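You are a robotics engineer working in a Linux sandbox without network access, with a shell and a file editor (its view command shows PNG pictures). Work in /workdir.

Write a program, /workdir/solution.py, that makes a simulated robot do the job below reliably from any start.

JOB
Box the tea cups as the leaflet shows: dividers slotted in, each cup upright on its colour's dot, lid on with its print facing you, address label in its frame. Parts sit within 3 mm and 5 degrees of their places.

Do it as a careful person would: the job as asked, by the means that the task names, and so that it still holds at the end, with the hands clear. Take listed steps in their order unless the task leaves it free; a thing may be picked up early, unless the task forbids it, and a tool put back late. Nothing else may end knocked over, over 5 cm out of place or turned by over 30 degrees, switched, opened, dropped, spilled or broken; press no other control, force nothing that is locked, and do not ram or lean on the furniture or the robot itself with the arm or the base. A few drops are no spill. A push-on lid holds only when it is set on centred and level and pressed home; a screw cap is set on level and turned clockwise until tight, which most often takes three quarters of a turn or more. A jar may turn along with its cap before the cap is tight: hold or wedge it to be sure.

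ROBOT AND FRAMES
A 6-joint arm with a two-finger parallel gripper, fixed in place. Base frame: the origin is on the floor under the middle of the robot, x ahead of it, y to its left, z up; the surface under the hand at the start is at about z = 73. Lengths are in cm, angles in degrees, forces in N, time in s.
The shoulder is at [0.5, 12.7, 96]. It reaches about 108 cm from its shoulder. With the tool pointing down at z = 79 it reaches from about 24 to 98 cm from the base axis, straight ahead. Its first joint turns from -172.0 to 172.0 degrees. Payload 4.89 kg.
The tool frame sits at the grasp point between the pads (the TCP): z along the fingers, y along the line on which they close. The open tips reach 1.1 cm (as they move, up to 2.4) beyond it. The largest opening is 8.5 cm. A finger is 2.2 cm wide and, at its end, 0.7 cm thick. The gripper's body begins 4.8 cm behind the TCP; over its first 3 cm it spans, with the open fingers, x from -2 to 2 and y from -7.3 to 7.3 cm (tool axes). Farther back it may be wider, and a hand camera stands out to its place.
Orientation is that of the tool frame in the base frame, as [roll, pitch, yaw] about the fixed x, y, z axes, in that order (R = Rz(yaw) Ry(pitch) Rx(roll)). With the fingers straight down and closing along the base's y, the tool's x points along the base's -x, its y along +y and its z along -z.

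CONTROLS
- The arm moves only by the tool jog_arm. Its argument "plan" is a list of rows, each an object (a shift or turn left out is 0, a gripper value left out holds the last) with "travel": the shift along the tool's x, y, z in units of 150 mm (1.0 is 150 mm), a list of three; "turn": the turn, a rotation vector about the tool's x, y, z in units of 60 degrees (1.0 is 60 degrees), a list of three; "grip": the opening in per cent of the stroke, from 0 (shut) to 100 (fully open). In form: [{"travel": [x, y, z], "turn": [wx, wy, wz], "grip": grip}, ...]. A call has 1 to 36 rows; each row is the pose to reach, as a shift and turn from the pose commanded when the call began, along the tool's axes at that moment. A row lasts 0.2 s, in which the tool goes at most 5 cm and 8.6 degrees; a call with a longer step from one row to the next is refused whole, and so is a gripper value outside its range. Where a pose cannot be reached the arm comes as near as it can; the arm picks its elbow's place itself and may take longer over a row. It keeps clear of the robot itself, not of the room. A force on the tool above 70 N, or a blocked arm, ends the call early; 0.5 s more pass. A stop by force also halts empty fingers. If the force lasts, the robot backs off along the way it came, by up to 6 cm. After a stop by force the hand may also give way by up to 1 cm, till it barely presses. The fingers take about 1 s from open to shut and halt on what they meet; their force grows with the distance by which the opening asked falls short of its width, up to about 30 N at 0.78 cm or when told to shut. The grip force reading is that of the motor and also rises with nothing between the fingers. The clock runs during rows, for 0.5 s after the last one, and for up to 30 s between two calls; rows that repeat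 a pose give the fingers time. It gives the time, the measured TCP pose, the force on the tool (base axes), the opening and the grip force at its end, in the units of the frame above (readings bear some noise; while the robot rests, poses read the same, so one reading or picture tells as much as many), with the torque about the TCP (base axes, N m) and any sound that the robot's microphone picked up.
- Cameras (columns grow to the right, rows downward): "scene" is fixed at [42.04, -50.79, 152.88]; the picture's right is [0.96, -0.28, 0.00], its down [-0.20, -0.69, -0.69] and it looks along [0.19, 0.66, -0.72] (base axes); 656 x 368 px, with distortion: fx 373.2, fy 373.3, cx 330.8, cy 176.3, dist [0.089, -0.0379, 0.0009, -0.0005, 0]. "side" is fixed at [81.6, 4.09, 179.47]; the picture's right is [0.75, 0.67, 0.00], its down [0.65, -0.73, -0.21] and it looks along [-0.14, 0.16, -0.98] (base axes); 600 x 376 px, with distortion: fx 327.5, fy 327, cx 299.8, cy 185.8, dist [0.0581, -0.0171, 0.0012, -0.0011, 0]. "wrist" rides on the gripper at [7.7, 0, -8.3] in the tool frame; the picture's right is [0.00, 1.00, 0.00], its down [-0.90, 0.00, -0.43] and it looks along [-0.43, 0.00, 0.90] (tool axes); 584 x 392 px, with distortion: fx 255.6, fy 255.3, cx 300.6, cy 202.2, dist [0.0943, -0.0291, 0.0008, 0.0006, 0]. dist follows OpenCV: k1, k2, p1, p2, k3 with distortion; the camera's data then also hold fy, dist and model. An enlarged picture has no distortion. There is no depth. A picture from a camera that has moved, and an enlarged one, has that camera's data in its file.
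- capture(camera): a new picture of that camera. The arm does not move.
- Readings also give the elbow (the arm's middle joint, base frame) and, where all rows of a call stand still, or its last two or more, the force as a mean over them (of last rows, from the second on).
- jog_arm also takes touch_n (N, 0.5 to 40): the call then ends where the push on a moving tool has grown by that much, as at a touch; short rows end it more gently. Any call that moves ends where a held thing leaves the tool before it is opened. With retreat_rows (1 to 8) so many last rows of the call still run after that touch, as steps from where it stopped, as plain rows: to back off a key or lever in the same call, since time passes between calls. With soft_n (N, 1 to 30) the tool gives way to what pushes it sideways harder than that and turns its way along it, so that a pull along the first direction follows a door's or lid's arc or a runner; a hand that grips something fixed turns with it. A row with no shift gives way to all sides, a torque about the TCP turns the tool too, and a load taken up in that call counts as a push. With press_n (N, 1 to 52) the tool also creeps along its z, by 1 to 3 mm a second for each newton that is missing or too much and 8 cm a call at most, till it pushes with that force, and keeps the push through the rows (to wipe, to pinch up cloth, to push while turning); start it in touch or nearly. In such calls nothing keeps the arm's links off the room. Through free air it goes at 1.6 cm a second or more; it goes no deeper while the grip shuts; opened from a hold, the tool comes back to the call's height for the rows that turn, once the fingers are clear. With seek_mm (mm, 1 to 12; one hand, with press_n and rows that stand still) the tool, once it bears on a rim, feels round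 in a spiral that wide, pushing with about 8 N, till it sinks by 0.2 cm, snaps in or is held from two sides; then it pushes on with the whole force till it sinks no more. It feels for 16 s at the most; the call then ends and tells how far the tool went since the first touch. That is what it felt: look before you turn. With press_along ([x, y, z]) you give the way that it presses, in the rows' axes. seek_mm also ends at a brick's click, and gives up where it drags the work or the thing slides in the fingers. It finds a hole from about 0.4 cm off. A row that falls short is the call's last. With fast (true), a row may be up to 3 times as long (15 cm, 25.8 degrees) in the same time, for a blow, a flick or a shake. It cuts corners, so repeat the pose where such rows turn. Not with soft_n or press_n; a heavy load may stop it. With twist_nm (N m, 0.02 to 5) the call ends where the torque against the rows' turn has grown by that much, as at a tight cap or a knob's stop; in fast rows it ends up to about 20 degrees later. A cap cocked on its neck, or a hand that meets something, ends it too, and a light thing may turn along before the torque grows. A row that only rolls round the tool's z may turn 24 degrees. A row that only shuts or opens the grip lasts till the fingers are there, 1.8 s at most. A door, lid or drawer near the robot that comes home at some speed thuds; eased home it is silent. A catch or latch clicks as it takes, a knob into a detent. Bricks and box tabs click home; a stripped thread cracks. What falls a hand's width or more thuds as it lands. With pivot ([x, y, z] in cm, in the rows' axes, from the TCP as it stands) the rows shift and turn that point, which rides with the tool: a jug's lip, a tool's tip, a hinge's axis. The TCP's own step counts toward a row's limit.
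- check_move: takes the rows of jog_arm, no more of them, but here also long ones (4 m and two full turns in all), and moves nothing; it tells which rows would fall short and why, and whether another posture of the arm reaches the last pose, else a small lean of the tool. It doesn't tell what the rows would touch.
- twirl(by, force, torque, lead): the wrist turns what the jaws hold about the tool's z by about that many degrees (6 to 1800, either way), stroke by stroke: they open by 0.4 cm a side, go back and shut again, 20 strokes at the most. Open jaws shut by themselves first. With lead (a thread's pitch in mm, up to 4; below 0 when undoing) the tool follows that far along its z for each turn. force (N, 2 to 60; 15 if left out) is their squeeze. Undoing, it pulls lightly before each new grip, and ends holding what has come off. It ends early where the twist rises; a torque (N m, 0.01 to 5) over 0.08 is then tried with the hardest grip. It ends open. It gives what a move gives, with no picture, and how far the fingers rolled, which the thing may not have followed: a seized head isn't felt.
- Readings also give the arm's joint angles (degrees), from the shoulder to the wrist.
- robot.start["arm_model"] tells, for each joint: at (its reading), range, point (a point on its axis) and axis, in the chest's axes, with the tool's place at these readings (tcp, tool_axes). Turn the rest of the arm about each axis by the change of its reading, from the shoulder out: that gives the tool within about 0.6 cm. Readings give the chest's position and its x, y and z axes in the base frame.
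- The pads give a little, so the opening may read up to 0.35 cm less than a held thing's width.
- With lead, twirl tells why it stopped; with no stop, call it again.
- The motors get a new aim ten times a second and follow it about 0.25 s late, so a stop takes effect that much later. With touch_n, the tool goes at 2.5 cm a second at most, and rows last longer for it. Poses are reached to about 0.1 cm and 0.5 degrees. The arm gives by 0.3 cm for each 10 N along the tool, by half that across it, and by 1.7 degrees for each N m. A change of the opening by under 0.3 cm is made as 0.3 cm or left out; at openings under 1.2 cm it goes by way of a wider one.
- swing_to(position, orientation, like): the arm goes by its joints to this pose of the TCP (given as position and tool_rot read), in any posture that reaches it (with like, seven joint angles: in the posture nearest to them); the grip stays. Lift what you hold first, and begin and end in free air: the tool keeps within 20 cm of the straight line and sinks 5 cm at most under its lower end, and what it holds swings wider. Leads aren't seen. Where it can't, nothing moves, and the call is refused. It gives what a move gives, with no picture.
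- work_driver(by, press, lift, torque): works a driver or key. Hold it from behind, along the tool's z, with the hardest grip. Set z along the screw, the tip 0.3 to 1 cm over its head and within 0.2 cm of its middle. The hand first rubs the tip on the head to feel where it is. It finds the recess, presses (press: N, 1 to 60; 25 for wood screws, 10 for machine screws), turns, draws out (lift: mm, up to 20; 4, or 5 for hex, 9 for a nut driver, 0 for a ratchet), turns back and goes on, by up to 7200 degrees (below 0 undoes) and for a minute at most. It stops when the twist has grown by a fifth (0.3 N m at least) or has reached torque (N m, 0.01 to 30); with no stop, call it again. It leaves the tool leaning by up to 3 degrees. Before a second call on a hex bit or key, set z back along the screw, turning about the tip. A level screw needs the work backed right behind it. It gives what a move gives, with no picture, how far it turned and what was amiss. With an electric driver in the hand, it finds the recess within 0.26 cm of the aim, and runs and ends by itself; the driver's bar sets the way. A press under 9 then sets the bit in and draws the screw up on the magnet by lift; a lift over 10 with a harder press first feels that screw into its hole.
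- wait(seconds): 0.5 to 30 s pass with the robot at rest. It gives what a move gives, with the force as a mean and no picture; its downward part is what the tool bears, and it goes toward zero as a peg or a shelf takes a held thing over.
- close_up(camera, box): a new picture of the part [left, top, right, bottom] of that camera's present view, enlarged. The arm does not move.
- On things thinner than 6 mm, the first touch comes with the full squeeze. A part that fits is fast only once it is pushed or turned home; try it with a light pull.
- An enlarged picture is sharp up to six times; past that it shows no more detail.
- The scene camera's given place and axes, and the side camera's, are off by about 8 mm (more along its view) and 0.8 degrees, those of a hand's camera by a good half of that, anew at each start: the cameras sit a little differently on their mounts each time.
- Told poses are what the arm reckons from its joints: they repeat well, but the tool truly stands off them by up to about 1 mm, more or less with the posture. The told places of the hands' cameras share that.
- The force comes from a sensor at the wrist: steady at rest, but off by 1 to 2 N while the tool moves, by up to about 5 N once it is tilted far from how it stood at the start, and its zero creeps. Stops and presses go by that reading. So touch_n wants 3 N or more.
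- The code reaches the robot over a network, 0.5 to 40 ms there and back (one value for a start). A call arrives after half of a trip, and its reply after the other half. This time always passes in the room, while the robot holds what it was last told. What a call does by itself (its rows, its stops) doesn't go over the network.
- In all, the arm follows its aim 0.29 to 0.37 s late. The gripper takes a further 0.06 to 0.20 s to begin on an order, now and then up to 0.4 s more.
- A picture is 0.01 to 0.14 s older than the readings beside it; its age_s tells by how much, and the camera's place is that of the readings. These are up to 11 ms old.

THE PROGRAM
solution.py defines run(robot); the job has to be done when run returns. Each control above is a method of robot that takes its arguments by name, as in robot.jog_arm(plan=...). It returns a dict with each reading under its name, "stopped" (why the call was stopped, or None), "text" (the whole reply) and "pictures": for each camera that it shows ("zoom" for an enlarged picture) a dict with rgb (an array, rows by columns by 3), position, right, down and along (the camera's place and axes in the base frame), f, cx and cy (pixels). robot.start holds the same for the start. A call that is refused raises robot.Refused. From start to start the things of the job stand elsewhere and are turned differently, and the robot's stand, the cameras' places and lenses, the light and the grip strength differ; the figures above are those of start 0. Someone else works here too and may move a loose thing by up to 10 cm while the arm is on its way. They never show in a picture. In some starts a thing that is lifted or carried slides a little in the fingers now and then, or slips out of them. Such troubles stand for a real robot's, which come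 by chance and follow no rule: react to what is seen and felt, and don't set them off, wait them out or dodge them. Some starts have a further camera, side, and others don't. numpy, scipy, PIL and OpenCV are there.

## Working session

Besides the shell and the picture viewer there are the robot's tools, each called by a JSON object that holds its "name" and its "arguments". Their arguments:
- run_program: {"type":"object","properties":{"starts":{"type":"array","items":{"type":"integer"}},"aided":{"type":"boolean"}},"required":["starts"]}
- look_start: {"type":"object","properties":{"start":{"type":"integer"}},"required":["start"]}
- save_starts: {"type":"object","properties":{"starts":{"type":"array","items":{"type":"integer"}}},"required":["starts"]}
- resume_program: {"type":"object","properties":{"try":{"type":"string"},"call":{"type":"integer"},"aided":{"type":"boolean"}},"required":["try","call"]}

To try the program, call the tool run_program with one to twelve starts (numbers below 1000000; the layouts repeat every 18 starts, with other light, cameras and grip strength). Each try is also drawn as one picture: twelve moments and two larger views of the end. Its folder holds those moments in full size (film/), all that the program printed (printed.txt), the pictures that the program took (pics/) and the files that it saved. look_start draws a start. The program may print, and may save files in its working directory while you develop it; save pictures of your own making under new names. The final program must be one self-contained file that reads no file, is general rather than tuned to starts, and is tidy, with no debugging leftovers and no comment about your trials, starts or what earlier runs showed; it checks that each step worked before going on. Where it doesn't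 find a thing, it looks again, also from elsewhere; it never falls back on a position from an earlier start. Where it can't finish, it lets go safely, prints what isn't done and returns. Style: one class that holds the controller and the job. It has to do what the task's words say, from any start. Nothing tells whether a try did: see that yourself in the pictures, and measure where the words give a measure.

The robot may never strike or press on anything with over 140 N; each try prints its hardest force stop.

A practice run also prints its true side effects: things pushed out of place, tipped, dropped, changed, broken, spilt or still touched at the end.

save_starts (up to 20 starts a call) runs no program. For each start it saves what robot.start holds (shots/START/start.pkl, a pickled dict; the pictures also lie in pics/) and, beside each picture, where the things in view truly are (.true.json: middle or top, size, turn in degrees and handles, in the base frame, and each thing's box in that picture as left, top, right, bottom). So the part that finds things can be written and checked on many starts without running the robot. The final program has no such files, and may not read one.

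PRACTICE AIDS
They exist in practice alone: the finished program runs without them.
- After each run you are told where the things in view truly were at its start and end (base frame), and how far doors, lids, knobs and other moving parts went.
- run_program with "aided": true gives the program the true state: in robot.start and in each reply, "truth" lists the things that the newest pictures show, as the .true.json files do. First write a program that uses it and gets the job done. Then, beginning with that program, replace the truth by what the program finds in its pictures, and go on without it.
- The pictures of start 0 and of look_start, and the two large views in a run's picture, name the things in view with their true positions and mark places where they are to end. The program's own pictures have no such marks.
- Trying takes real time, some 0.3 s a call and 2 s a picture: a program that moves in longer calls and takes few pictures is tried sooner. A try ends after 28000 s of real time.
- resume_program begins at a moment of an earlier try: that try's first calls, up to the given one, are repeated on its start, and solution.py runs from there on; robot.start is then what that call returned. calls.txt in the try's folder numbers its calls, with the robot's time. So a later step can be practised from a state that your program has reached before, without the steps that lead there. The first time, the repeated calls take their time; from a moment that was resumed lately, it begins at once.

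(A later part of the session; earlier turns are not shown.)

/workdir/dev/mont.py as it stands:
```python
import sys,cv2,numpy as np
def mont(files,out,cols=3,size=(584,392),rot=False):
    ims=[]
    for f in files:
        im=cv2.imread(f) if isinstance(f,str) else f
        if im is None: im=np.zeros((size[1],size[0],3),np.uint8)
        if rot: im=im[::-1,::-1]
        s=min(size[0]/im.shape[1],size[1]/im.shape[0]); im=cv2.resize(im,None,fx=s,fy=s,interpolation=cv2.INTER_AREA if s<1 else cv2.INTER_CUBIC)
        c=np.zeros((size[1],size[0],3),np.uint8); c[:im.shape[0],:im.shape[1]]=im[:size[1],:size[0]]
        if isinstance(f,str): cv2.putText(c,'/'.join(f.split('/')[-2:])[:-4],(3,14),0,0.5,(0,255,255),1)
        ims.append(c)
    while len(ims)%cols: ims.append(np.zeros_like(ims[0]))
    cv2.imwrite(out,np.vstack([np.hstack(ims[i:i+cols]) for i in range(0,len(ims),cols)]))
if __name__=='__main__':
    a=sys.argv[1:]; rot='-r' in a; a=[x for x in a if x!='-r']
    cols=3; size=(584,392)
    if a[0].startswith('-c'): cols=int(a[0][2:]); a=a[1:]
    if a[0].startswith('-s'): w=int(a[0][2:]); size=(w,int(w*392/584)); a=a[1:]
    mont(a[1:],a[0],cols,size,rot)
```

```bash
cd /workdir && cat src/12_fit.py
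```

```text
def shows(view, points):
    """Whether the points lie in the picture and clear of the fingers."""
    local = (np.asarray(points, float) - view.place) @ view.axes
    across, down = (local[..., k] / np.maximum(local[..., 2], 1e-3) for k in (0, 1))
    return in_picture(view, points) & ((down < 0.08 + 0.006 * view.opening) | (np.abs(across) < view.opening / 24))


def light(rgb):
    return np.log(rgb + 12)


def slope(values, step, order=1, blur=0.7):
    """A derivative along each row of samples, per pixel; the samples lie step pixels apart."""
    return ndimage.gaussian_filter1d(values, blur / step, 1, order=order, mode="nearest") / step ** order


def any_edge(rgb, step, _scale=None):
    return np.linalg.norm(slope(light(rgb), step), axis=-1)


def rising_edge(rgb, step, _scale):
    return slope(np.sqrt(rgb.max(-1)), step) / 4


def paper_edge(rgb, step, _scale):
    white = rgb.min(-1)
    return -2 * slope(white, step) / (white.max(1, keepdims=True) + 12)


def gold_line(rgb, step, scale):
    """How clearly the frame's line runs through each sample, at scale pixels to the centimetre."""
    blur = max(0.8, 0.4 * FRAME_LINE * scale)
    return -slope(np.sqrt(np.maximum(rgb[..., 1] - 0.6 * rgb[..., 2], 0) + 4) / 3, step, 2, blur) * blur ** 2


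def fit_outline(views, model, state, reaches, response=any_edge, weights=None):
    """Fit a model's edges to the pictures. The model gives points and tangents for a state and a view.

    Returns the state and the share of the model's visible points that found an edge where the fit puts it.
    """
    start = state = np.array(state, float)
    weights = np.full(len(state), 0.05) if weights is None else np.asarray(weights)
    for reach in reaches:
        marks, count = [], 0
        for view in views:
            points, tangents = model(state, view)
            index = np.flatnonzero(shows(view, points))
            if len(index) < 3:
                continue
            pixels = project(view, points[index])
            normals = (project(view, points[index] + 0.01 * tangents[index]) - pixels)[:, ::-1] * [-1, 1]
            normals /= np.linalg.norm(normals, axis=1, keepdims=True) + 1e-12
            scale = view.focal[0] / np.median((points[index] - view.place) @ view.axes[:, 2])
            span = max(reach * scale, 1.2)
            offsets = np.linspace(-1, 1, 81) * (span + 3 + 0.15 * scale)
            rays = (pixels[:, None] + normals[:, None] * offsets[None, :, None]).astype(np.float32)
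            rgb = cv2.remap(view.rgb, rays[..., 0], rays[..., 1], cv2.INTER_CUBIC, borderMode=cv2.BORDER_REPLICATE)
            inside = np.abs(offsets) <= span
            shift, strength = peak_offsets(
                response(np.clip(rgb, 0, 255), offsets[1] - offsets[0], scale)[:, inside], offsets[inside])
            found = (strength > 0.04) & (np.abs(shift) < 0.95 * span)
            marks.append((view, index[found], (pixels + normals * shift[:, None])[found], normals[found], scale))
            count += len(index)
        if count == 0 or sum(len(mark[1]) for mark in marks) < 2 * len(state):
            return state, 0.0

        def misfit(state):
            return np.concatenate([np.sum((project(view, model(state, view)[0][index]) - pixels) * normals, 1) / scale
                                   for view, index, pixels, normals, scale in marks] + [weights * (state - start)])

        fit = least_squares(misfit, state, loss="cauchy", f_scale=reach / 5)
        state = fit.x
    limits = np.concatenate([np.full(len(mark[1]), max(0.05, 0.6 / mark[4])) for mark in marks])
    return state, np.sum(np.abs(fit.fun[:len(limits)]) < limits) / count


def edge_field(rgb):
    """The direction of the edges in a picture as doubled angles, of length near 1 where an edge is clear."""
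    logs = ndimage.gaussian_filter(light(rgb), (0.8, 0.8, 0))
    slopes = np.gradient(logs, axis=0) + 1j * np.gradient(logs, axis=1)
    return np.sum(slopes ** 2, -1) / (np.sum(np.abs(slopes) ** 2, -1) + 0.04 ** 2)


def peaks(score, least, spacing):
    """Indices of the local maxima above the least score, the highest first."""
    found = np.argwhere((score == ndimage.maximum_filter(score, spacing)) & (score > least))
    return sorted(map(tuple, found), key=lambda index: -score[index])


def bore_outline(centre, axes=np.eye(3)):
    rays = circle(48) @ axes.T
    return centre + rays * CUP_BORE, np.cross(axes[:, 2], rays)


def blend(views, grid, feature, margin=0.0):
    """A feature of the pictures on a level grid, averaged over the views with most weight on the steepest."""
    total, seen = 0.0, 1e-3
    size = 2 * int(margin / (grid[1, 0, 0] - grid[0, 0, 0])) + 1
    for view in views:
        weight = ndimage.minimum_filter(shows(view, grid), size, mode="nearest") * (
            (view.place[2] - grid[0, 0, 2]) / np.linalg.norm(grid - view.place, axis=-1)) ** 3
        total, seen = total + weight * feature(sample(view, grid)), seen + weight
    return total / seen


def match(grid, radius, yaws, *layers):
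    """Slide a turning template over the grid. A layer is a feature map and its weights at (along, across).

    An edge field counts as 1 on edges across the yaw and -1 on edges along it.
    Returns the best score at each place and the yaw that gave it.
    """
    offsets = radii(radius, grid[1, 0, 0] - grid[0, 0, 0])
    best, best_yaw = np.full(grid.shape[:2], -np.inf), np.zeros(grid.shape[:2])
    for yaw in yaws:
        spin = np.exp(-1j * np.radians(yaw))
        local = offsets * spin
        score = sum(cv2.filter2D(np.float32((feature * spin ** 2).real if np.iscomplexobj(feature) else feature), -1,
                                 np.float32(weights(local.real, local.imag)), borderType=cv2.BORDER_CONSTANT)
                    for feature, weights in layers)
        best_yaw[score > best] = yaw
        best = np.maximum(best, score)
    return best, best_yaw


def mean_over(mask):
    return mask / np.sum(mask)


def outside(along, across, half):
    """The distance beyond a rectangle's outline; below 0 within it."""
    return np.maximum(np.abs(along) - half[0], np.abs(across) - half[1])


def tinted(rgb, middle, spread, least):
    """From 0 to 1, how surely a colour has about that hue and at least that saturation."""
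    return (np.clip((saturation(rgb) - least) / 0.1, 0, 1)
            * np.clip((spread - np.abs(wrap(hue(rgb) - middle))) / 8, 0, 1))


def card_brown(rgb):
    return tinted(rgb, 32, 24, 0.15)


def gold(rgb):
    return tinted(rgb, 40, 28, 0.2)


def maroon(rgb):
    return tinted(rgb, 350, 24, 0.2)


def thin_lines(rgb):
    """From 0 to 1, how clearly a thin bright line of the dividers' colour runs through each sample."""
    logs = light(rgb[..., 0])
    xx, xy, yy = (ndimage.gaussian_filter(logs, 1.3, order=order) for order in ((2, 0), (1, 1), (0, 2)))
    on_lid = ndimage.grey_opening(maroon(rgb), 3)
    return np.clip((np.hypot(xx - yy, 2 * xy) - xx - yy) / 0.08, 0, 1) * card_brown(rgb) * (1 - ndimage.maximum_filter(on_lid, 9))


def find_dividers(views, centre, half, length, yaws=range(0, 180, 2)):
    """Standing dividers of this length whose top edges lie at the centre's height, the clearest first."""
    grid = level_grid(centre, half, 0.12)

    def weights(along, across):
        strip, past = np.exp(-(across / 0.16) ** 2), np.abs(along) - length / 2
        return mean_over(strip * (past < 0)) - 0.5 * mean_over(strip * (past > 0.2) * (past < 1.5))

    score, yaw = match(grid, length / 2 + 1.5, yaws, (blend(views, grid, thin_lines), weights))
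    return [SimpleNamespace(place=grid[index], yaw=yaw[index], length=length, score=score[index])
            for index in peaks(score, 0.3, int(6 / 0.12))]


def find_lid(views, centre, half):
    """The lid whose top lies at the centre's height; its yaw points from the handle to the frame."""
    grid = level_grid(centre, half, 0.25)

    def top(along, across):
        beyond = outside(along, across, LID_HALF)
        return mean_over(beyond < 0) - 0.5 * mean_over((beyond > 0.2) * (beyond < 1.5))

    def frame(along, across):
        beyond = np.abs(outside(along - FRAME_AT, across, FRAME_HALF))
        return mean_over(beyond < 0.25) - mean_over((beyond > 0.5) * (beyond < 1.0))

    golden = blend(views, grid, gold)
    score, yaw = match(grid, 17, range(0, 360, 3), (np.maximum(blend(views, grid, maroon), golden), top), (golden, frame))
    index = np.unravel_index(np.argmax(score), score.shape)
    return SimpleNamespace(place=grid[index], yaw=yaw[index], score=score[index])


def find_label(views, centre, half):
    """The label lying at the centre's height; its yaw is the way its text reads."""
    grid = level_grid(centre, half, 0.15)

    def paper(rgb):
        logs = light(rgb.min(-1))
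        sheet = ndimage.grey_closing(logs, 7)
        return np.clip((logs - ndimage.minimum_filter(sheet, 9)) / 0.25, 0, 1) * (saturation(rgb) < 0.2)

    def ink(rgb):
        logs = light(rgb.max(-1))
        return np.clip((ndimage.grey_closing(logs, 7) - logs) / 0.4, 0, 1)

    def margin(along, across):
        beyond = outside(along, across, LABEL_HALF)
        return mean_over((beyond < -0.08) * (beyond > -0.4)) - mean_over((beyond > 0.1) * (beyond < 0.45))

    def barcode(along, across):
        return mean_over(outside(along, across + 1.4, (2.5, 0.45)) < 0) - mean_over(np.abs(outside(along, across, LABEL_HALF)) < 0.3)

    score, yaw = match(grid, 5.2, range(0, 360, 4), (blend(views, grid, paper), margin), (blend(views, grid, ink), barcode))
    index = np.unravel_index(np.argmax(score), score.shape)
    return SimpleNamespace(place=grid[index], yaw=yaw[index], score=score[index])


def find_leaflet(views, centre, half):
    """The middle of the leaflet's lower edge, which lies at the centre's height, and the way it leans back."""
    grid = level_grid(centre, half, 0.25)

    def brighter(rgb):
        return np.clip(ndimage.gaussian_filter(light(rgb.min(-1)), 1, order=(1, 0)) / 0.06, -1, 1)

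    def foot(along, across):
        strip, past = np.exp(-(along / 0.3) ** 2), np.abs(across) - LEAFLET_WIDTH / 2
        return mean_over(strip * (past < 0)) - 0.3 * mean_over(strip * (past > 0.3) * (past < 3))

    score, yaw = match(grid, LEAFLET_WIDTH / 2 + 3, np.arange(-20, 20.1, 1), (blend(views, grid, brighter), foot))
    index = np.unravel_index(np.argmax(score), score.shape)
    up, side, _ = (turn(Z, yaw[index]) @ turn(Y, -LEAFLET_LEAN)).T
    ys = np.arange(-50, 50, 0.2)
    sheet = grid[index] + np.arange(1, 12)[:, None, None] * up + ys[:, None] * side
    rise = sum(np.mean(np.clip(slope(light(sample(view, sheet).min(-1)), 1, blur=2) / 0.06, -1, 1) * shows(view, sheet), 0)
               for view in views)
    width = round(LEAFLET_WIDTH / 0.2)
    middle = ys[np.argmax(rise[:-width] - rise[width:])] + LEAFLET_WIDTH / 2
    return SimpleNamespace(place=grid[index] + side * middle, yaw=yaw[index], score=score[index])


def find_cups(views, centre, half):
    """Upright cups whose rims lie at the centre's height, the clearest first."""
    grid = level_grid(centre, half, 0.1)
    offsets = radii(CUP_RADIUS + 0.3, 0.1)
    ring = sum(np.exp(-((np.abs(offsets) - radius) / 0.1) ** 2) for radius in (CUP_BORE, CUP_RADIUS))
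    kernel = mean_over(ring) * np.exp(-2j * np.angle(offsets))
    score = blend(views, grid, lambda rgb: fftconvolve(edge_field(rgb), kernel, "same").real, 1.8)
    cups = []
    for index in peaks(score, 0.57, 35):
        watching = [view for view in views if shows(view, bore_outline(grid[index])[0]).mean() > 0.8]
        place, share = fit_outline(watching, lambda p, _: bore_outline(at_height(p, centre[2])), grid[index][:2],
                                   (0.25, 0.12), rising_edge)
        place = at_height(place, centre[2])
        if share > 0.3:
            inside = place + circle(24)[None] * np.array([1.3, 1.6, 1.9])[:, None, None]
            colour = colour_name(np.array([sample(view, inside) for view in watching]))
            cups.append(SimpleNamespace(place=place, axis=Z, colour=colour, share=share, score=score[index]))
    return cups


def cup_outline(rim, axis, view):
    """Points and tangents on the silhouette of a cup."""
    toward = view.place - rim + axis * CUP_HEIGHT / 2
    side = np.cross(axis, toward) / np.linalg.norm(np.cross(axis, toward))
    depths = np.linspace(0.3, CUP_HEIGHT - 0.1, 16)
    widths = np.interp(depths, [0, 3.5, 5.3, CUP_HEIGHT], [CUP_RADIUS, 2.05, 1.92, CUP_FOOT])
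    curves = [rim - np.outer(depths, axis) + np.outer(widths, side) * sign for sign in (1, -1)]
    arc = np.linspace(0.4, np.pi - 0.4, 12)
    bulge = np.cross(side, axis) * np.sign(toward @ axis)
    curves += [middle + radius * (np.outer(np.cos(arc), side) + np.outer(np.sin(arc), bulge * sign))
               for middle, radius, sign in ((rim, CUP_RADIUS, -1), (rim - axis * CUP_HEIGHT, CUP_FOOT, 1))]
    return np.concatenate(curves), np.concatenate([np.gradient(curve, axis=0) for curve in curves])


def cup_middle(cup):
    return cup.place - cup.axis * CUP_HEIGHT / 2


def fit_fallen_cup(views, middle, yaw):
    """The cup that lies about there, with its mouth whichever way along the yaw fits better; None if none does."""
    def pose(state):
        axis = turn(Z, state[3]) @ turn(Y, state[4]) @ X
        return state[:3] + axis * CUP_HEIGHT / 2, axis

    views = sorted((view for view in views if shows(view, middle + circle(8) * 3).all()),
                   key=lambda view: np.linalg.norm(view.place - middle))[:5]
    state, share = max((fit_outline(views, lambda state, view: cup_outline(*pose(state), view), [*middle, way, 0],
                                    (0.8, 0.4, 0.2), any_edge, [0.05, 0.05, 0.3, 0.003, 0.02])
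                        for way in (yaw, yaw + 180)), key=lambda fit: fit[1])
    if share < 0.5:
        return None
    rim, axis = pose(state)
    top = state[:3] + np.linspace(-2, 2, 9)[:, None, None] * axis + circle(6) * 0.8 + Z * 1.6
    return SimpleNamespace(place=rim, axis=axis, colour=colour_name(np.array([sample(view, top) for view in views])),
                           share=share)


def find_fallen_cups(views, centre, half):
    """Places at the centre's height, and yaws, where something like a cup lies on its side; the clearest first."""
    grid = level_grid(centre, half, 0.15)

    def outline(along, across):
        sides = np.exp(-((np.abs(across) - CUP_RADIUS) / 0.25) ** 2) * (np.abs(along) < 2.5)
        ends = np.exp(-((np.abs(along) - CUP_HEIGHT / 2) / 0.5) ** 2) * (np.abs(across) < 1.3)
        return 0.7 * mean_over(ends) - mean_over(sides)

    score, yaw = match(grid, 5, range(0, 180, 6), (blend(views, grid, edge_field, 0.6), outline))
    return [(grid[index], yaw[index], score[index]) for index in peaks(score, 0.8, 20)]


def rectangle(half, step=0.25, inset=0.35):
    """Points on the outline of a level rectangle, with their anticlockwise tangents."""
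    points, tangents = [], []
    for quarter in range(4):
        out, ahead = turn(Z, 90 * quarter)[:, :2].T
        span = half[1 - quarter % 2] - inset
        for t in np.linspace(-span, span, int(2 * span / step)):
            points.append(out * half[quarter % 2] + ahead * t)
            tangents.append(ahead)
    return np.array(points), np.array(tangents)


def placed(outline, place, axes):
    return place + outline[0] @ axes.T, outline[1] @ axes.T


def fit_level(views, outline, thing, reaches, response):
    """The place and yaw at which a level outline fits the pictures, starting from the thing's."""
    height = thing.place[2]
    state, share = fit_outline(views, lambda p, _: placed(outline, at_height(p, height), turn(Z, p[2])),
                               [*thing.place[:2], thing.yaw], reaches, response, [0.05, 0.05, 0.005])
    return SimpleNamespace(place=at_height(state, height), yaw=state[2], share=share)


def frame_outline():
    """The line of the gold frame, from the middle of the lid's top."""
    points, tangents = rectangle(FRAME_HALF)
    return points + X * FRAME_AT, tangents


def hand_points(opening):
    """Points on the hand's surface, in the tool frame."""
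    half, tip = opening / 2, tip_reach(opening)
    profile = np.array([(1.1, half, tip), (1.1, half + 0.7, tip), (1.1, half + 1.3, tip - 0.8), (1.4, half + 1.3, -1.2),
                        (1.4, half + 3.2, -2.2), (2.0, max(half + 3.7, 6.2), -5.5), (2.0, 7.3, -7.8), (3.75, 3.75, -10)])
    camera = np.array([(3.75, 1.5, -9.3), (6.3, 1.5, -9.3), (8.8, 1.5, -8.2), (9.8, 1.5, -10.6), (7.3, 1.5, -11.7)])
    cable = np.array([(-2.0, 1.5, -8.2), (-5.7, 1.5, -8.2), (-5.7, 1.5, -12.0)])

    def dense(corners):
        return np.concatenate([np.linspace(a, b, 4) for a, b in zip(corners, corners[1:])])

    return np.concatenate([dense(profile) * (x, y, 1) for x in (-1, 0, 1) for y in (-1, 1)]
                          + [dense(part) * (1, y, 1) for part in (camera, cable) for y in (-1, 0, 1)])


def pinching(yaw, elevation):
    """Tool axes that point along the yaw and down by the elevation, with one finger over the other."""
    return turn(Z, yaw) @ turn(Y, elevation - 90) @ facing(90)


def measure_divider(view, divider):
    """The divider's place and yaw from a picture taken nearly in its plane, or None where it is not there."""
    along, across, _ = turn(Z, divider.yaw).T
    half = divider.length / 2
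    ts, ss = np.arange(-half + 0.2, half - 0.1, 0.1), np.arange(-50, 51) * 0.025
    pixel = np.linalg.norm(divider.place - view.place) / view.focal[0]
    rgb = sample(view, divider.place + ts[:, None, None] * along + ss[None, :, None] * across)
    edges = np.minimum(any_edge(rgb, 0.025 / pixel), 0.3)
    tops = np.sqrt(np.roll(edges, 6, 1) * np.roll(edges, -6, 1)) * card_brown(rgb) * light(rgb[..., 0])
    ends = np.arange(-36, 37) / 2
    first, last = (grid[..., None] for grid in np.meshgrid(ends, ends, indexing="ij"))
    columns = 50 + first + (last - first) * (ts + half) / (2 * half)
    score = ndimage.map_coordinates(tops, [np.arange(len(ts)) + 0 * columns, columns], order=1).mean(-1)
    first, last = ends[list(np.unravel_index(np.argmax(score), score.shape))] * 0.025
    yaw = divider.yaw + np.degrees((last - first) / (2 * half))
    place, along = divider.place + across * (first + last) / 2, turn(Z, yaw) @ X

    offsets = np.arange(-60, 61) * 0.025
    ends = place + along * (np.array([-half, half])[:, None, None] + offsets[:, None])
    rgb = sample(view, ends)
    brown = card_brown(rgb)
    falls = (np.roll(brown, 8, 1) - np.roll(brown, -8, 1)) * [[-1], [1]]
    stops = any_edge(rgb, 0.025 / pixel) * np.maximum(falls, 0) * shows(view, ends)
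    (shift,), (strength,) = peak_offsets(stops.sum(0)[None, 10:-10], offsets[10:-10])
    if score.max() < 0.4 or strength < 0.04:
        return None
    return SimpleNamespace(place=place + along * shift, yaw=yaw, length=divider.length, score=score.max(), strength=strength)


def fit_lid(views, lid, reaches):
    """The lid's pose, fitted to the line of its frame from a guess; None where the pictures don't bear it out."""
    outline = frame_outline()

    def pose(state):
        return lid.place + lid.axes @ state[:3], lid.axes @ turn(state[3:], 1)

    state, share = fit_outline(views, lambda state, _: placed(outline, *pose(state)), np.zeros(6), reaches, gold_line,
                               [0.05, 0.05, 0.05, 0.02, 0.01, 0.01])
    place, axes = pose(state)
    return SimpleNamespace(place=place, axes=axes, yaw=heading(axes[:, 0]), share=share) if share > 0.6 else None


def label_path(middle, yaw):
    """Tool poses that bend the pinched label down to this place while its far edge rests where it is to end."""
    along, axes = turn(Z, yaw) @ X, pinching(yaw, LABEL_SLANT)
    far = np.linspace(LABEL_SLANT, 0, 12)
    slopes = np.radians([np.append(far, [0, 0]), np.append((LABEL_SLANT + 2 * far) / 3, [15, 10])])
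    folds = middle + along * LABEL_HALF[0] + LABEL_THIRD * (
        np.outer(np.sin(slopes).sum(0), Z) - np.outer(np.cos(slopes).sum(0), along))
    return [(fold - axes[:, 2] * (tip_reach(0) + LABEL_THIRD - LABEL_PINCH), axes) for fold in folds]


def fit_label(view, near, thirds=(-1, 0, 1)):
    """The level label near a place and yaw, fitted by the outline of these thirds; None where it is not seen."""
    points, tangents = rectangle(LABEL_HALF, 0.15, 0.25)
    part = np.isin(np.round(points[:, 0] / LABEL_THIRD), thirds)
    label = fit_level([view], (points[part], tangents[part]), near, (1.0, 0.6, 0.3, 0.12), paper_edge)
    return label if label.share > 0.7 else None
```

```bash
cd /workdir && cat dev/build.sh dev/log.py dev/full.py dev/util.py dev/l1.py; cat dev/hooks.py; ls runs | tail -30
```

```text
#!/bin/bash
cat /workdir/src/*.py > /workdir/dev/main.py
cat /workdir/dev/main.py "$@" > /workdir/solution.py
python3 -m py_compile /workdir/solution.py


# ---- debug harness
import pickle, sys, traceback
_n=[0]; _log=open('log.txt','w')
def _f(x):
    if isinstance(x,np.ndarray): return str(np.round(x,2).tolist()) if x.size<=4 else ('R%s'%np.round(Rotation.from_matrix(x).as_euler('xyz',degrees=True)).tolist() if x.shape==(3,3) else 'arr')
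    if isinstance(x,(float,np.floating)): return '%.2f'%x
    if isinstance(x,SimpleNamespace): return 'view' if hasattr(x,'rgb') else '{'+' '.join(k+'='+_f(v) for k,v in vars(x).items())+'}'
    if isinstance(x,(list,tuple)): return '['+' '.join(map(_f,x))+']'
    if callable(x): return 'fn'
    return str(x)
def L(*a): print(*a,file=_log,flush=True)
class _Counting:
    def __init__(s,r,n0=0): s.r=r; s.start=r.start; s.Refused=r.Refused; s.n=n0
    def __getattr__(s,k):
        f=getattr(s.r,k)
        def g(**kw):
            out=f(**kw); s.n+=1
            if k=='jog_arm':
                L('    #%d'%s.n,'t',out['t'],len(kw['plan']),{a:b for a,b in kw.items() if a!='plan'} or '',out['position'],out['tool_rot'],'F',out.get('mean force',out['ft_force']),'M',out['moment'],'o',out['opening'],out['finger_force'],(out['stopped'] or '')[:110],*[l for l in out['text'].split('\n') if any(w in l for w in ('sound','heard','short','thud','click'))])
            return out
        return g
def _wrap(name,save=False):
    f=getattr(CupBoxer,name)
    def g(s,*a,**k):
        L('>',name,*map(_f,a),'#%d'%s.robot.n)
        if save: pickle.dump({k:v for k,v in vars(s).items() if k not in ('robot','views')},open('state%d.pkl'%s.robot.n,'wb'))
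        try: out=f(s,*a,**k)
        except Trouble as e:
            L('!!',name,e)
            if not getattr(e,'told',0): print('!!',name,'#%d'%s.robot.n,str(e)[:150]); e.told=1
            raise
        if name.endswith('is_home') and not out: print('!! not home',name,'#%d'%s.robot.n)
        if out is not None and name not in('survey',): L('<',name,_f(out))
        if name=='survey': [L('   <',_f(x)) for x in s.cups+s.dividers+[s.lid,s.label,s.leaflet]]
        if name=='find_box': L('<',_f(s.box),_f(s.box_yaw),s.mount.round(2),s.balance.round(2),s.dot_colours)
        return out
    setattr(CupBoxer,name,g)
def _wrapf(name):
    f=globals()[name]
    def g(*a,**k):
        out=f(*a,**k); L('  =',name,_f(out)); return out
    globals()[name]=g
_look=CupBoxer.look
def look(s,*a,**k):
    v=_look(s,*a,**k); who=sys._getframe(1); 
    while who.f_code.co_name in ('look_at','<listcomp>','g'): who=who.f_back
    who=who.f_code.co_name; L('  look',who,'#%d'%s.robot.n)
    if who not in ('calibrate','find_box'):
        w=SimpleNamespace(**vars(v)); w.rgb=np.clip(v.rgb,0,255).astype(np.uint8); w.tool=s.pose(); n='v%03d_%s'%(s.robot.n,who)
        pickle.dump(w,open(n+'.pkl','wb'))
    return v
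CupBoxer.look=look
exec(open('/workdir/dev/hooks.py').read())
_run=run
def run(robot): _run(_Counting(robot))

import pickle, os
def say(j,tag=''):
    r=j.reading
    print(tag,'t',r['t'],r['position'],r['tool_rot'],'F',r.get('mean force',r['ft_force']),'M',r['moment'],'o',r['opening'],r['finger_force'],r['stopped'],r.get('sound',''))
def keep(j,name='state.pkl'):
    pickle.dump(dict((k,v) for k,v in vars(j).items() if k not in('robot',)),open(name,'wb'))
def restore(robot,path):
    j=CupBoxer(robot); st=pickle.load(open(path,'rb')); st.pop('reading',None); a,b=st.pop('aim'),st.pop('aim_axes'); j.__dict__.update(st)
    if np.linalg.norm(a-j.aim)<0.2: j.aim,j.aim_axes=a,b
    return j
def snap(j,name,cam='wrist'):
    p=j.robot.capture(camera=cam)['pictures'][cam]; cv2.imwrite(name+'.png',p['rgb'][...,::-1]); v=make_view(p,j.mount if cam=='wrist' else np.zeros(6)); pickle.dump(v,open(name+'.pkl','wb')); return v
def zoom(j,name,view,P,half,cam='wrist'):
    u,v=project(view,P); h=half/((P-view.place)@view.axes[:,2])*view.focal[0]; H,W=view.rgb.shape[:2]
    box=[int(max(0,u-h)),int(max(0,v-h*H/W)),int(min(W,u+h)),int(min(H,v+h*H/W))]
    p=j.robot.close_up(camera=cam,box=box)['pictures']['zoom']; cv2.imwrite(name+'.png',p['rgb'][...,::-1]); v=make_view(p,j.mount if cam=='wrist' else np.zeros(6)); pickle.dump(v,open(name+'.pkl','wb')); return v
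def szoom(j,name,P,half,cam='scene'):
    return zoom(j,name,make_view(j.robot.start['pictures'][cam]) if 'pictures' in j.robot.start and cam in j.robot.start['pictures'] else make_view(j.robot.capture(camera=cam)['pictures'][cam]),np.array(P,float),half,cam)
def slant(az,elev,flip=False):
    az,e=np.radians([az,elev]); z=np.array([np.cos(az)*np.cos(e),np.sin(az)*np.cos(e),-np.sin(e)])
    y=np.array([np.cos(az)*np.sin(e),np.sin(az)*np.sin(e),np.cos(e)])*(-1 if flip else 1)
    return np.array([np.cross(y,z),y,z]).T
class Eye:
    def __init__(s,j):
        s.j=j; s.sv=make_view(j.robot.capture(camera='scene')['pictures']['scene']); s.w=j.look()
    def wview(s):
        p,R=s.j.pose(); v=SimpleNamespace(**vars(s.w)); c,t=np.cos(np.radians(25.4)),np.sin(np.radians(25.4))
        v.place=p+R@CAMERA_AT; v.axes=R@np.array([[0,1,0],[-c,0,-t],[-t,0,c]]).T; return v
    def __call__(s,n,P,hw=6,hs=7,scene=True):
        P=np.array(P,float); say(s.j,n); zoom(s.j,n+'w',s.wview(),P,hw)
        if scene: zoom(s.j,n+'s',s.sv,P,hs,'scene')
def run(robot):
    j=restore(_Counting(robot,365),'/workdir/runs/018_start10/state330.pkl')
    j.measure_lid(j.on_table([0,0,LID_SEAT+LID_HEIGHT]))
    j.stick_label(); print(j.label_is_home())
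for _k in ('slot_divider','pack_cup','close_lid','stick_label'):
    if hasattr(CupBoxer,_k): _wrap(_k,True)
for _k in ('find_box','survey','take_cup','put_cup','plan_cup_grip','set_cup_aside','lower','measure_lid','take_label','stand_clear','note_cups','push_down','divider_is_home','cup_is_home','lid_is_home','label_is_home','slide_in','measure_fallen_cup','label_miss'):
    if hasattr(CupBoxer,_k): _wrap(_k)
for _k in ('measure_divider','fit_level','fit_lid','fit_fallen_cup','fit_label'):
    if _k in globals(): _wrapf(_k)
010_start15
010_start17
010_start2
010_start4
010_start8
011_start0
012_start0
013_start0
014_start0
015_start0
016_start0
017_start0
017_start12
017_start5
017_start8
018_start0
018_start10
018_start12
018_start15
018_start4
018_start5
019_start10
020_start10
021_start10
022_start0
022_start11
022_start12
022_start15
022_start5
022_start6
```

```bash
cd /workdir && for s in 0 12 6 5 11; do echo == $s; awk '/> stick_label/{c++} c==1' runs/022_start$s/log.txt | cut -c1-200 | head -42; done
```

```text
== 0
> stick_label #413
> take_label #413
    #414 t 773.3 16  [80.15, -23.16, 82.98] [179.8, -20.2, -179.7] F [-0.2, 0.8, -0.7] M [-0.08, -0.04, 0.02] o 8.51 0.2 
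  look take_label #415
  = fit_level {place=[76.0, -23.09, 76.6] yaw=0.12 share=1.00}
  = fit_label {place=[76.0, -23.09, 76.6] yaw=0.12 share=1.00}
    #416 t 778.7 22  [70.59, -23.07, 81.49] [-135.0, 0.3, -89.9] F [2.4, -2.7, -1.3] M [0.27, 0.25, 0.31] o 5.31 0.2 
    #417 t 780.5 6  [72.7, -23.14, 79.45] [-135.1, 0.3, -89.9] F [2.6, -2.6, -1.0] M [0.23, 0.28, 0.3] o 5.31 0.3 
    #418 t 782.7 3  [72.72, -23.06, 79.41] [-135.2, 0.3, -89.9] F [2.36, -2.69, -1.26] M [0.3, 0.28, 0.34] o 0.03 22.3 
    #419 t 784.8 7  [72.69, -23.02, 84.42] [-135.2, 0.3, -89.9] F [3.4, -2.4, -2.0] M [0.25, 0.27, 0.26] o 0.03 22.6 
    #420 t 789.2 19  [72.54, 4.25, 89.57] [-152.0, 0.0, 180.0] F [0.0, -0.5, -1.3] M [-0.08, 0.04, -0.01] o 0.03 22.8 
    #421 t 792.8 15  [72.55, 6.78, 85.06] [-152.0, 0.0, -179.9] F [-0.8, 0.2, -1.8] M [-0.19, -0.07, 0.05] o 0.03 21.7 
  look stick_label #422
> label_miss view {place=[72.52, 3.71, 81.05] yaw=-89.96} [1] #422
  = fit_level {place=[72.62, 3.72, 81.05] yaw=-90.03 share=0.98}
  = fit_level {place=[72.42, 4.06, 81.05] yaw=-90.01 share=1.00}
  = fit_label {place=[72.42, 4.06, 81.05] yaw=-90.01 share=1.00}
< label_miss [[-0.2, 0.34, 0.0] 0.01]
    #423 t 796.5 15  [72.52, 4.29, 88.99] [-152.0, 0.0, 180.0] F [-0.2, 0.2, -2.8] M [-0.25, 0.03, -0.01] o 0.03 22.2 
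    #424 t 800.1 15  [72.78, 6.55, 85.04] [-152.0, 0.0, -179.9] F [-0.2, -0.8, -1.5] M [-0.08, 0.03, -0.01] o 0.03 22.4 
  look stick_label #425
> label_miss view {place=[72.52, 3.71, 81.05] yaw=-89.96} [1] #425
  = fit_level {place=[72.63, 3.83, 81.05] yaw=-89.90 share=1.00}
  = fit_level {place=[72.59, 3.8, 81.05] yaw=-90.03 share=1.00}
  = fit_label {place=[72.59, 3.8, 81.05] yaw=-90.03 share=1.00}
< label_miss [[-0.03, -0.03, 0.0] -0.13]
    #426 t 802.4 6  [72.69, 5.89, 85.39] [-152.0, 0.0, -179.9] F [-0.15, 0.44, -2.32] M [-0.3, 0.12, -0.06] o 1.41 0.0 
    #427 t 805.4 12  [72.74, 6.66, 86.73] [-152.0, 0.0, -179.9] F [0.0, -0.4, -2.6] M [-0.17, 0.04, -0.02] o 1.41 0.1 
    #428 t 806.9 4  [72.69, 6.68, 89.81] [-152.0, 0.0, -179.9] F [-0.2, 0.0, -2.1] M [-0.18, 0.01, -0.02] o 1.41 0.0 
> label_is_home #428
    #429 t 809.3 9  [76.53, 3.7, 86.62] [-179.7, -20.1, 179.7] F [-0.1, 1.5, -0.3] M [-0.19, -0.05, 0.05] o 8.51 0.0 
  look label_lies_right #430
> label_miss view {place=[75.67, 4.01, 81.05] yaw=180.00 score=0.64} [-1 0 1] #430
  = fit_level {place=[72.61, 3.8, 81.05] yaw=-89.93 share=0.66}
  = fit_level {place=[76.15, 4.34, 81.05] yaw=183.73 share=0.32}
  = fit_label None
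< label_is_home False
> survey #430
    #431 t 812.8 13  [58.75, -17.87, 106.09] [-180.0, -8.1, 179.8] F [0.2, 0.9, -1.4] M [-0.1, 0.05, -0.01] o 8.51 0.0 
  look survey #432
    #433 t 814.9 7  [58.75, 2.15, 106.14] [-180.0, -8.2, 179.8] F [1.0, 0.4, -1.3] M [-0.03, 0.13, -0.01] o 8.51 0.0 
  look survey #434
== 12
> stick_label #352
> take_label #352
    #353 t 722.9 16  [93.29, -13.15, 83.92] [179.8, -4.8, -179.7] F [-0.3, -0.1, 0.0] M [0.03, -0.02, -0.01] o 8.48 0.2 
  look take_label #354
  = fit_level {place=[90.99, -13.12, 76.6] yaw=0.07 share=1.00}
  = fit_label {place=[90.99, -13.12, 76.6] yaw=0.07 share=1.00}
    #355 t 728.9 21  [85.59, -13.04, 81.51] [-134.9, 0.0, -89.7] F [1.3, 0.9, -0.3] M [-0.07, 0.1, -0.11] o 5.29 0.1 
    #356 t 730.7 6  [87.72, -13.07, 79.49] [-134.9, 0.0, -89.6] F [1.3, 0.3, -0.3] M [-0.01, 0.09, -0.05] o 5.29 0.1 
    #357 t 732.9 3  [87.75, -13.01, 79.42] [-134.9, 0.0, -89.6] F [1.16, 0.82, -0.53] M [-0.04, 0.06, -0.1] o 0.03 21.8 
    #358 t 734.9 7  [87.74, -12.98, 84.48] [-134.9, 0.0, -89.6] F [1.5, 1.3, -1.2] M [-0.12, 0.03, -0.17] o 0.03 21.1 
    #359 t 739.3 19  [87.5, 14.22, 89.65] [-152.2, 0.0, -179.9] F [-0.2, 0.3, 0.6] M [0.01, -0.06, -0.04] o 0.03 21.2 
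    #360 t 743.0 15  [87.51, 16.81, 85.05] [-152.2, 0.0, -179.9] F [0.7, 0.4, 0.4] M [0.01, -0.03, -0.05] o 0.03 21.1 
  look stick_label #361
> label_miss view {place=[87.51, 13.62, 81.05] yaw=-89.97} [1] #361
  = fit_level {place=[87.55, 13.53, 81.05] yaw=-90.11 share=0.89}
  = fit_level {place=[87.46, 13.93, 81.05] yaw=-90.58 share=1.00}
  = fit_label {place=[87.46, 13.93, 81.05] yaw=-90.58 share=1.00}
< label_miss [[-0.09, 0.4, 0.0] -0.47]
    #362 t 746.6 15  [87.52, 14.17, 88.98] [-151.9, 0.2, -179.9] F [0.3, 0.4, -0.2] M [-0.06, 0.0, -0.06] o 0.03 21.8 
    #363 t 750.2 15  [87.53, 16.4, 85.12] [-151.9, 0.3, -179.4] F [0.1, 0.1, 0.4] M [0.05, -0.04, -0.02] o 0.03 21.7 
  look stick_label #364
> label_miss view {place=[87.51, 13.62, 81.05] yaw=-89.97} [1] #364
  = fit_level {place=[87.54, 13.65, 81.05] yaw=-89.96 share=0.89}
  = fit_level {place=[87.45, 13.55, 81.05] yaw=-89.70 share=1.00}
  = fit_label {place=[87.45, 13.55, 81.05] yaw=-89.70 share=1.00}
< label_miss [[-0.09, -0.09, 0.0] 0.26]
    #365 t 753.9 15  [87.56, 13.83, 89.1] [-151.9, 0.3, -179.4] F [-0.1, 0.8, 0.5] M [-0.04, -0.04, -0.04] o 0.03 21.3 
    #366 t 757.5 15  [87.64, 16.52, 85.09] [-152.3, 0.0, -179.9] F [-0.2, 0.5, 0.8] M [0.06, -0.05, -0.03] o 0.03 21.2 
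  look stick_label #367
> label_miss view {place=[87.51, 13.62, 81.05] yaw=-89.97} [1] #367
  = fit_level {place=[87.55, 13.68, 81.05] yaw=-89.90 share=0.89}
  = fit_level {place=[87.59, 13.62, 81.05] yaw=-90.55 share=1.00}
  = fit_label {place=[87.59, 13.62, 81.05] yaw=-90.55 share=1.00}
< label_miss [[0.04, -0.06, 0.0] -0.65]
    #368 t 759.4 6  [87.67, 15.91, 85.44] [-152.3, 0.0, -179.9] F [-0.06, 1.3, 0.59] M [-0.04, -0.04, -0.03] o 1.4 0.0 
    #369 t 762.4 12  [87.66, 16.67, 86.87] [-152.3, 0.0, -179.9] F [-0.1, 0.2, 0.4] M [0.0, -0.06, -0.04] o 1.4 0.1 
    #370 t 763.8 4  [87.66, 16.66, 89.87] [-152.3, 0.0, -179.9] F [0.1, 0.2, -0.3] M [-0.02, -0.02, -0.06] o 1.4 0.1 
> label_is_home #370
    #371 t 766.0 8  [90.52, 13.59, 87.24] [-179.8, -10.1, -180.0] F [-0.9, -0.8, 0.1] M [0.13, -0.13, -0.05] o 8.53 0.1 
  look label_lies_right #372
> label_miss view {place=[87.06, 7.62, 81.05] yaw=180.00 score=0.70} [-1 0 1] #372
  = fit_level {place=[87.56, 13.72, 81.05] yaw=-89.72 share=0.84}
== 6
> stick_label #289
> take_label #289
    #290 t 617.2 16  [75.36, -23.15, 83.12] [179.9, -19.7, -179.8] F [0.6, 0.7, 0.7] M [-0.13, 0.06, 0.05] o 8.53 0.1 
  look take_label #291
  = fit_level {place=[71.09, -23.14, 76.58] yaw=0.08 share=1.00}
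  = fit_label {place=[71.09, -23.14, 76.58] yaw=0.08 share=1.00}
    #292 t 622.6 22  [65.78, -23.14, 81.55] [-135.0, 0.1, -89.5] F [0.1, 0.8, -1.3] M [-0.04, -0.16, -0.02] o 5.33 0.1 
    #293 t 624.5 6  [67.84, -23.13, 79.47] [-135.0, 0.1, -89.5] F [-0.7, 0.7, -2.0] M [-0.02, -0.29, 0.0] o 5.33 0.0 
    #294 t 626.8 3  [67.88, -23.14, 79.47] [-135.0, 0.1, -89.5] F [-0.72, 0.61, -2.12] M [-0.03, -0.32, -0.02] o 0.03 29.2 
    #295 t 628.9 7  [67.89, -23.13, 84.41] [-135.0, 0.1, -89.5] F [0.0, 0.8, -2.5] M [-0.04, -0.28, -0.03] o 0.03 29.6 
    #296 t 633.4 19  [67.62, 4.18, 89.57] [-152.0, 0.0, -179.9] F [-0.5, 0.4, 1.2] M [0.01, -0.08, 0.12] o 0.03 29.4 
    #297 t 637.1 15  [67.6, 6.73, 85.04] [-152.0, 0.0, -179.9] F [-0.6, 0.1, 0.8] M [0.03, -0.07, 0.12] o 0.03 29.5 
  look stick_label #298
> label_miss view {place=[67.59, 3.63, 81.03] yaw=-90.00} [1] #298
  = fit_level {place=[67.75, 3.61, 81.03] yaw=-90.12 share=0.85}
  = fit_level {place=[67.56, 3.86, 81.03] yaw=-89.88 share=1.00}
  = fit_label {place=[67.56, 3.86, 81.03] yaw=-89.88 share=1.00}
< label_miss [[-0.19, 0.26, 0.0] 0.24]
    #299 t 640.8 15  [67.62, 4.21, 89.04] [-152.0, 0.0, -179.9] F [0.2, 1.2, -0.1] M [-0.19, 0.02, 0.06] o 0.03 29.2 
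    #300 t 644.5 15  [67.85, 6.54, 85.1] [-152.0, 0.0, 179.6] F [-0.1, 0.8, 1.4] M [-0.03, -0.06, 0.11] o 0.03 29.3 
  look stick_label #301
> label_miss view {place=[67.59, 3.63, 81.03] yaw=-90.00} [1] #301
  = fit_level {place=[67.73, 3.6, 81.03] yaw=-89.98 share=0.84}
  = fit_level {place=[67.79, 3.65, 81.03] yaw=-90.45 share=1.00}
  = fit_label {place=[67.79, 3.65, 81.03] yaw=-90.45 share=1.00}
< label_miss [[0.06, 0.04, 0.0] -0.47]
    #302 t 646.8 6  [67.78, 5.88, 85.42] [-152.0, 0.0, 179.6] F [-0.5, 0.56, 0.73] M [-0.01, -0.04, 0.1] o 1.4 0.1 
    #303 t 649.9 12  [67.8, 6.66, 86.83] [-152.0, 0.0, 179.6] F [-0.5, 0.0, 0.4] M [0.0, -0.08, 0.1] o 1.4 0.1 
    #304 t 651.4 4  [67.79, 6.65, 89.85] [-152.0, 0.0, 179.6] F [0.0, 0.2, 0.9] M [0.02, -0.01, 0.06] o 1.4 0.0 
> label_is_home #304
    #305 t 653.9 9  [71.61, 3.67, 86.57] [-179.9, -19.9, 180.0] F [0.7, 0.4, 1.2] M [-0.09, 0.05, 0.04] o 8.53 0.0 
  look label_lies_right #306
> label_miss view {place=[67.59, 7.53, 81.03] yaw=76.00 score=0.67} [-1 0 1] #306
  = fit_level {place=[67.62, 3.74, 81.03] yaw=-90.11 share=0.90}
  = fit_level {place=[67.36, 6.82, 81.03] yaw=73.36 share=0.24}
  = fit_label None
< label_is_home False
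> survey #306
    #307 t 657.4 13  [53.87, -17.9, 106.09] [-179.9, -8.0, 180.0] F [0.5, 0.9, 0.8] M [-0.14, 0.08, 0.04] o 8.53 0.0 
  look survey #308
    #309 t 659.5 7  [53.86, 2.1, 106.07] [-179.8, -8.0, 180.0] F [0.5, 0.5, 0.6] M [-0.09, 0.04, 0.04] o 8.53 0.2 
  look survey #310
== 5
> stick_label #353
> take_label #353
    #354 t 723.5 16  [75.02, -8.16, 83.09] [180.0, -20.2, -179.8] F [0.9, -0.4, 1.6] M [0.02, 0.01, -0.02] o 8.51 0.0 
  look take_label #355
  = fit_level {place=[70.94, -8.15, 76.54] yaw=0.02 share=1.00}
  = fit_label {place=[70.94, -8.15, 76.54] yaw=0.02 share=1.00}
    #356 t 728.9 22  [65.6, -8.11, 81.52] [-134.9, 0.0, -90.0] F [-0.6, 2.3, -2.3] M [-0.26, -0.28, -0.19] o 5.31 0.0 
    #357 t 730.8 6  [67.69, -8.1, 79.44] [-134.9, 0.0, -90.0] F [-0.7, 1.7, -1.8] M [-0.19, -0.23, -0.13] o 5.31 0.0 
    #358 t 733.0 3  [67.7, -8.11, 79.43] [-134.9, -0.1, -90.0] F [-0.78, 2.23, -2.18] M [-0.27, -0.26, -0.24] o 0.03 34.9 
    #359 t 734.9 6  [67.73, -8.15, 84.42] [-134.9, -0.1, -90.0] F [-0.4, 2.2, -2.9] M [-0.23, -0.32, -0.2] o 0.03 35.3 
    #360 t 739.3 19  [67.44, 19.18, 89.59] [-151.9, -0.1, -179.6] F [-0.4, 0.6, 1.7] M [0.01, -0.05, 0.04] o 0.03 35.2 
    #361 t 743.0 15  [67.44, 21.77, 85.02] [-151.9, -0.1, -179.6] F [-0.7, 0.7, 1.2] M [-0.02, -0.06, 0.04] o 0.03 35.2 
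  look stick_label #362
> label_miss view {place=[67.47, 18.64, 80.99] yaw=-89.92} [1] #362
  = fit_level {place=[67.5, 18.61, 80.99] yaw=-90.10 share=0.90}
  = fit_level {place=[67.41, 18.89, 80.99] yaw=-89.60 share=1.00}
  = fit_label {place=[67.41, 18.89, 80.99] yaw=-89.60 share=1.00}
< label_miss [[-0.09, 0.28, 0.0] 0.50]
    #363 t 746.7 15  [67.42, 19.23, 88.97] [-151.9, -0.1, -179.6] F [-0.4, 0.6, 1.0] M [-0.05, -0.05, 0.01] o 0.03 35.9 
    #364 t 750.3 15  [67.54, 21.55, 85.01] [-151.8, -0.1, 179.5] F [-0.7, -0.3, 1.3] M [0.03, -0.14, 0.07] o 0.03 35.6 
  look stick_label #365
> label_miss view {place=[67.47, 18.64, 80.99] yaw=-89.92} [1] #365
  = fit_level {place=[67.53, 18.71, 80.99] yaw=-90.07 share=0.88}
  = fit_level {place=[67.51, 18.63, 80.99] yaw=-90.31 share=1.00}
  = fit_label {place=[67.51, 18.63, 80.99] yaw=-90.31 share=1.00}
< label_miss [[-0.02, -0.07, 0.0] -0.24]
    #366 t 752.4 6  [67.51, 20.99, 85.36] [-151.8, -0.1, 179.5] F [-0.78, 0.98, 0.5] M [-0.04, -0.1, 0.05] o 1.41 0.2 
    #367 t 755.5 12  [67.55, 21.67, 86.79] [-151.8, -0.1, 179.5] F [-0.4, 0.0, 0.5] M [0.0, -0.06, 0.03] o 1.41 0.0 
    #368 t 757.0 4  [67.53, 21.63, 89.79] [-151.8, -0.1, 179.5] F [-0.4, -0.3, 0.5] M [0.04, -0.05, 0.02] o 1.41 0.1 
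> label_is_home #368
    #369 t 759.4 9  [71.48, 18.66, 86.51] [179.8, -20.0, -179.9] F [0.0, -0.7, 1.5] M [0.07, -0.11, -0.04] o 8.51 0.1 
  look label_lies_right #370
> label_miss view {place=[67.47, 18.64, 80.99] yaw=268.00 score=1.16} [-1 0 1] #370
  = fit_level {place=[67.5, 18.76, 80.99] yaw=-89.94 share=0.80}
  = fit_level {place=[67.48, 18.68, 80.99] yaw=269.95 share=0.84}
  = fit_label {place=[67.48, 18.68, 80.99] yaw=269.95 share=0.84}
< label_miss [[-0.02, -0.07, 0.0] -0.10]
> push_down [66.28, 16.17, 80.99] 10 #370
    #371 t 763.1 9  [66.32, 16.21, 86.58] [180.0, 0.4, -134.9] F [0.2, 0.5, 0.2] M [-0.08, 0.01, -0.01] o 0.0 34.6 
> lower [66.28, 16.17, 82.59] 10 0.30 #371
    #372 t 766.6 14 {'touch_n': 10} [66.32, 16.17, 83.4] [-180.0, 0.3, -135.0] F [-0.1, 0.5, 2.0] M [-0.07, -0.01, 0.01] o 0.0 33.1 stopped in row 14: the force on the tool changed by as much as was a
< lower 0.81
== 11
> stick_label #327
> take_label #327
    #328 t 675.4 16  [85.13, -18.16, 83.14] [179.8, -20.1, -179.9] F [0.1, 0.9, -0.7] M [-0.1, 0.05, 0.05] o 8.53 0.1 
  look take_label #329
  = fit_level {place=[81.05, -18.17, 76.61] yaw=0.03 share=1.00}
  = fit_label {place=[81.05, -18.17, 76.61] yaw=0.03 share=1.00}
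    #330 t 680.8 22  [75.62, -18.19, 81.52] [-134.9, -0.1, -90.0] F [-0.1, -1.8, 0.5] M [0.16, 0.03, 0.14] o 5.31 0.0 
    #331 t 682.6 6  [77.74, -18.2, 79.48] [-134.9, -0.1, -90.0] F [-0.1, -1.8, 0.3] M [0.16, 0.01, 0.13] o 5.31 0.1 
    #332 t 684.7 3  [77.77, -18.16, 79.45] [-134.9, -0.1, -90.0] F [-0.68, -1.93, 0.34] M [0.16, 0.03, 0.12] o 0.04 13.8 
    #333 t 686.7 7  [77.77, -18.16, 84.47] [-134.9, -0.1, -90.0] F [0.0, -1.9, 0.1] M [0.17, 0.0, 0.12] o 0.04 13.6 
    #334 t 691.2 19  [77.58, 9.18, 89.6] [-152.0, 0.2, -179.8] F [-0.4, 0.5, 0.0] M [-0.1, -0.09, -0.05] o 0.04 13.2 
    #335 t 694.9 15  [77.62, 11.8, 85.09] [-152.0, 0.1, -179.8] F [-0.7, 0.2, -0.3] M [-0.08, -0.06, -0.07] o 0.04 13.5 
  look stick_label #336
> label_miss view {place=[77.56, 8.62, 81.06] yaw=-90.02} [1] #336
  = fit_level {place=[77.68, 8.61, 81.06] yaw=-89.94 share=0.98}
  = fit_level {place=[77.66, 8.93, 81.06] yaw=-90.42 share=1.00}
  = fit_label {place=[77.66, 8.93, 81.06] yaw=-90.42 share=1.00}
< label_miss [[-0.02, 0.32, 0.0] -0.48]
    #337 t 698.6 15  [77.59, 9.2, 89.0] [-152.0, 0.1, 179.7] F [-0.2, 0.2, -0.5] M [-0.1, -0.06, -0.07] o 0.04 13.4 
    #338 t 702.2 15  [77.56, 11.5, 85.06] [-152.0, 0.1, -179.8] F [-0.5, 0.4, -0.3] M [-0.11, -0.05, -0.08] o 0.04 13.9 
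  look stick_label #339
> label_miss view {place=[77.56, 8.62, 81.06] yaw=-90.02} [1] #339
  = fit_level {place=[77.68, 8.72, 81.06] yaw=-89.99 share=1.00}
  = fit_level {place=[77.56, 8.68, 81.06] yaw=-90.01 share=1.00}
  = fit_label {place=[77.56, 8.68, 81.06] yaw=-90.01 share=1.00}
< label_miss [[-0.12, -0.05, 0.0] -0.02]
    #340 t 705.9 15  [77.6, 8.82, 89.02] [-152.0, 0.1, -179.8] F [-0.4, 0.3, -0.5] M [-0.11, -0.09, -0.06] o 0.04 13.8 
    #341 t 709.6 15  [77.67, 11.54, 85.13] [-152.1, 0.1, -179.3] F [-0.2, 1.1, 0.2] M [-0.07, -0.07, -0.06] o 0.04 13.5 
  look stick_label #342
> label_miss view {place=[77.56, 8.62, 81.06] yaw=-90.02} [1] #342
  = fit_level {place=[77.7, 8.7, 81.06] yaw=-89.92 share=0.86}
  = fit_level {place=[77.78, 8.67, 81.06] yaw=-89.89 share=1.00}
  = fit_label {place=[77.78, 8.67, 81.06] yaw=-89.89 share=1.00}
< label_miss [[0.08, -0.04, 0.0] 0.03]
    #343 t 711.7 6  [77.65, 10.93, 85.42] [-152.1, 0.1, -179.4] F [0.08, 1.2, -0.44] M [-0.14, -0.09, -0.06] o 1.41 0.3 
    #344 t 714.8 12  [77.65, 11.63, 86.9] [-152.0, 0.1, -179.3] F [-0.1, 0.4, -0.7] M [-0.14, -0.06, -0.07] o 1.41 0.1 
    #345 t 716.2 4  [77.66, 11.64, 89.88] [-152.1, 0.1, -179.3] F [-0.3, 0.4, -0.7] M [-0.14, -0.09, -0.07] o 1.41 0.0 
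> label_is_home #345
    #346 t 718.7 9  [81.59, 8.61, 86.62] [-179.9, -20.1, -179.9] F [-0.2, 0.8, -0.9] M [-0.08, 0.03, 0.05] o 8.53 0.0 
  look label_lies_right #347
> label_miss view {place=[77.56, 8.62, 81.06] yaw=272.00 score=1.23} [-1 0 1] #347
  = fit_level {place=[77.63, 8.74, 81.06] yaw=-89.97 share=0.79}
```

```bash
cd /workdir && python3 dev/pk.py -c3 -s580 v/m.png runs/022_start0/v425_*.pkl runs/022_start0/v430_*.pkl runs/022_start12/v372_*.pkl runs/022_start6/v301_*.pkl runs/022_start6/v306_*.pkl runs/022_start5/v365_*.pkl; cat dev/pk.py; ls runs/022_start0 runs/022_start0/film | head -40
```

```text
import sys,pickle,cv2,numpy as np
sys.path.insert(0,'/workdir/dev')
from mont import mont
a=sys.argv[1:]; cols=3; size=(584,392)
if a[0].startswith('-c'): cols=int(a[0][2:]); a=a[1:]
if a[0].startswith('-s'): w=int(a[0][2:]); size=(w,int(w*392/584)); a=a[1:]
ims=[]
for f in a[1:]:
    v=pickle.load(open(f,'rb')); im=np.ascontiguousarray(np.clip(v.rgb,0,255).astype(np.uint8)[...,::-1])
    cv2.putText(im,f.split('/')[-1][:-4],(3,14),0,0.5,(0,255,255),1); ims.append(im)
mont(ims,a[0],cols,size)
runs/022_start0:
calls.txt
film
film.png
log.txt
pics
printed.txt
solution.py
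state134.pkl
state198.pkl
state215.pkl
state232.pkl
state246.pkl
state259.pkl
state273.pkl
state287.pkl
state300.pkl
state325.pkl
state339.pkl
state352.pkl
state36.pkl
state365.pkl
state379.pkl
state413.pkl
state446.pkl
state479.pkl
state498.pkl
state531.pkl
state72.pkl
state98.pkl
v022_survey.pkl
v024_survey.pkl
v026_survey.pkl
v028_survey.pkl
v030_survey.pkl
v032_survey.pkl
v034_survey.pkl
v036_survey.pkl
v038_slot_divider.pkl
v074_slot_divider.pkl
```

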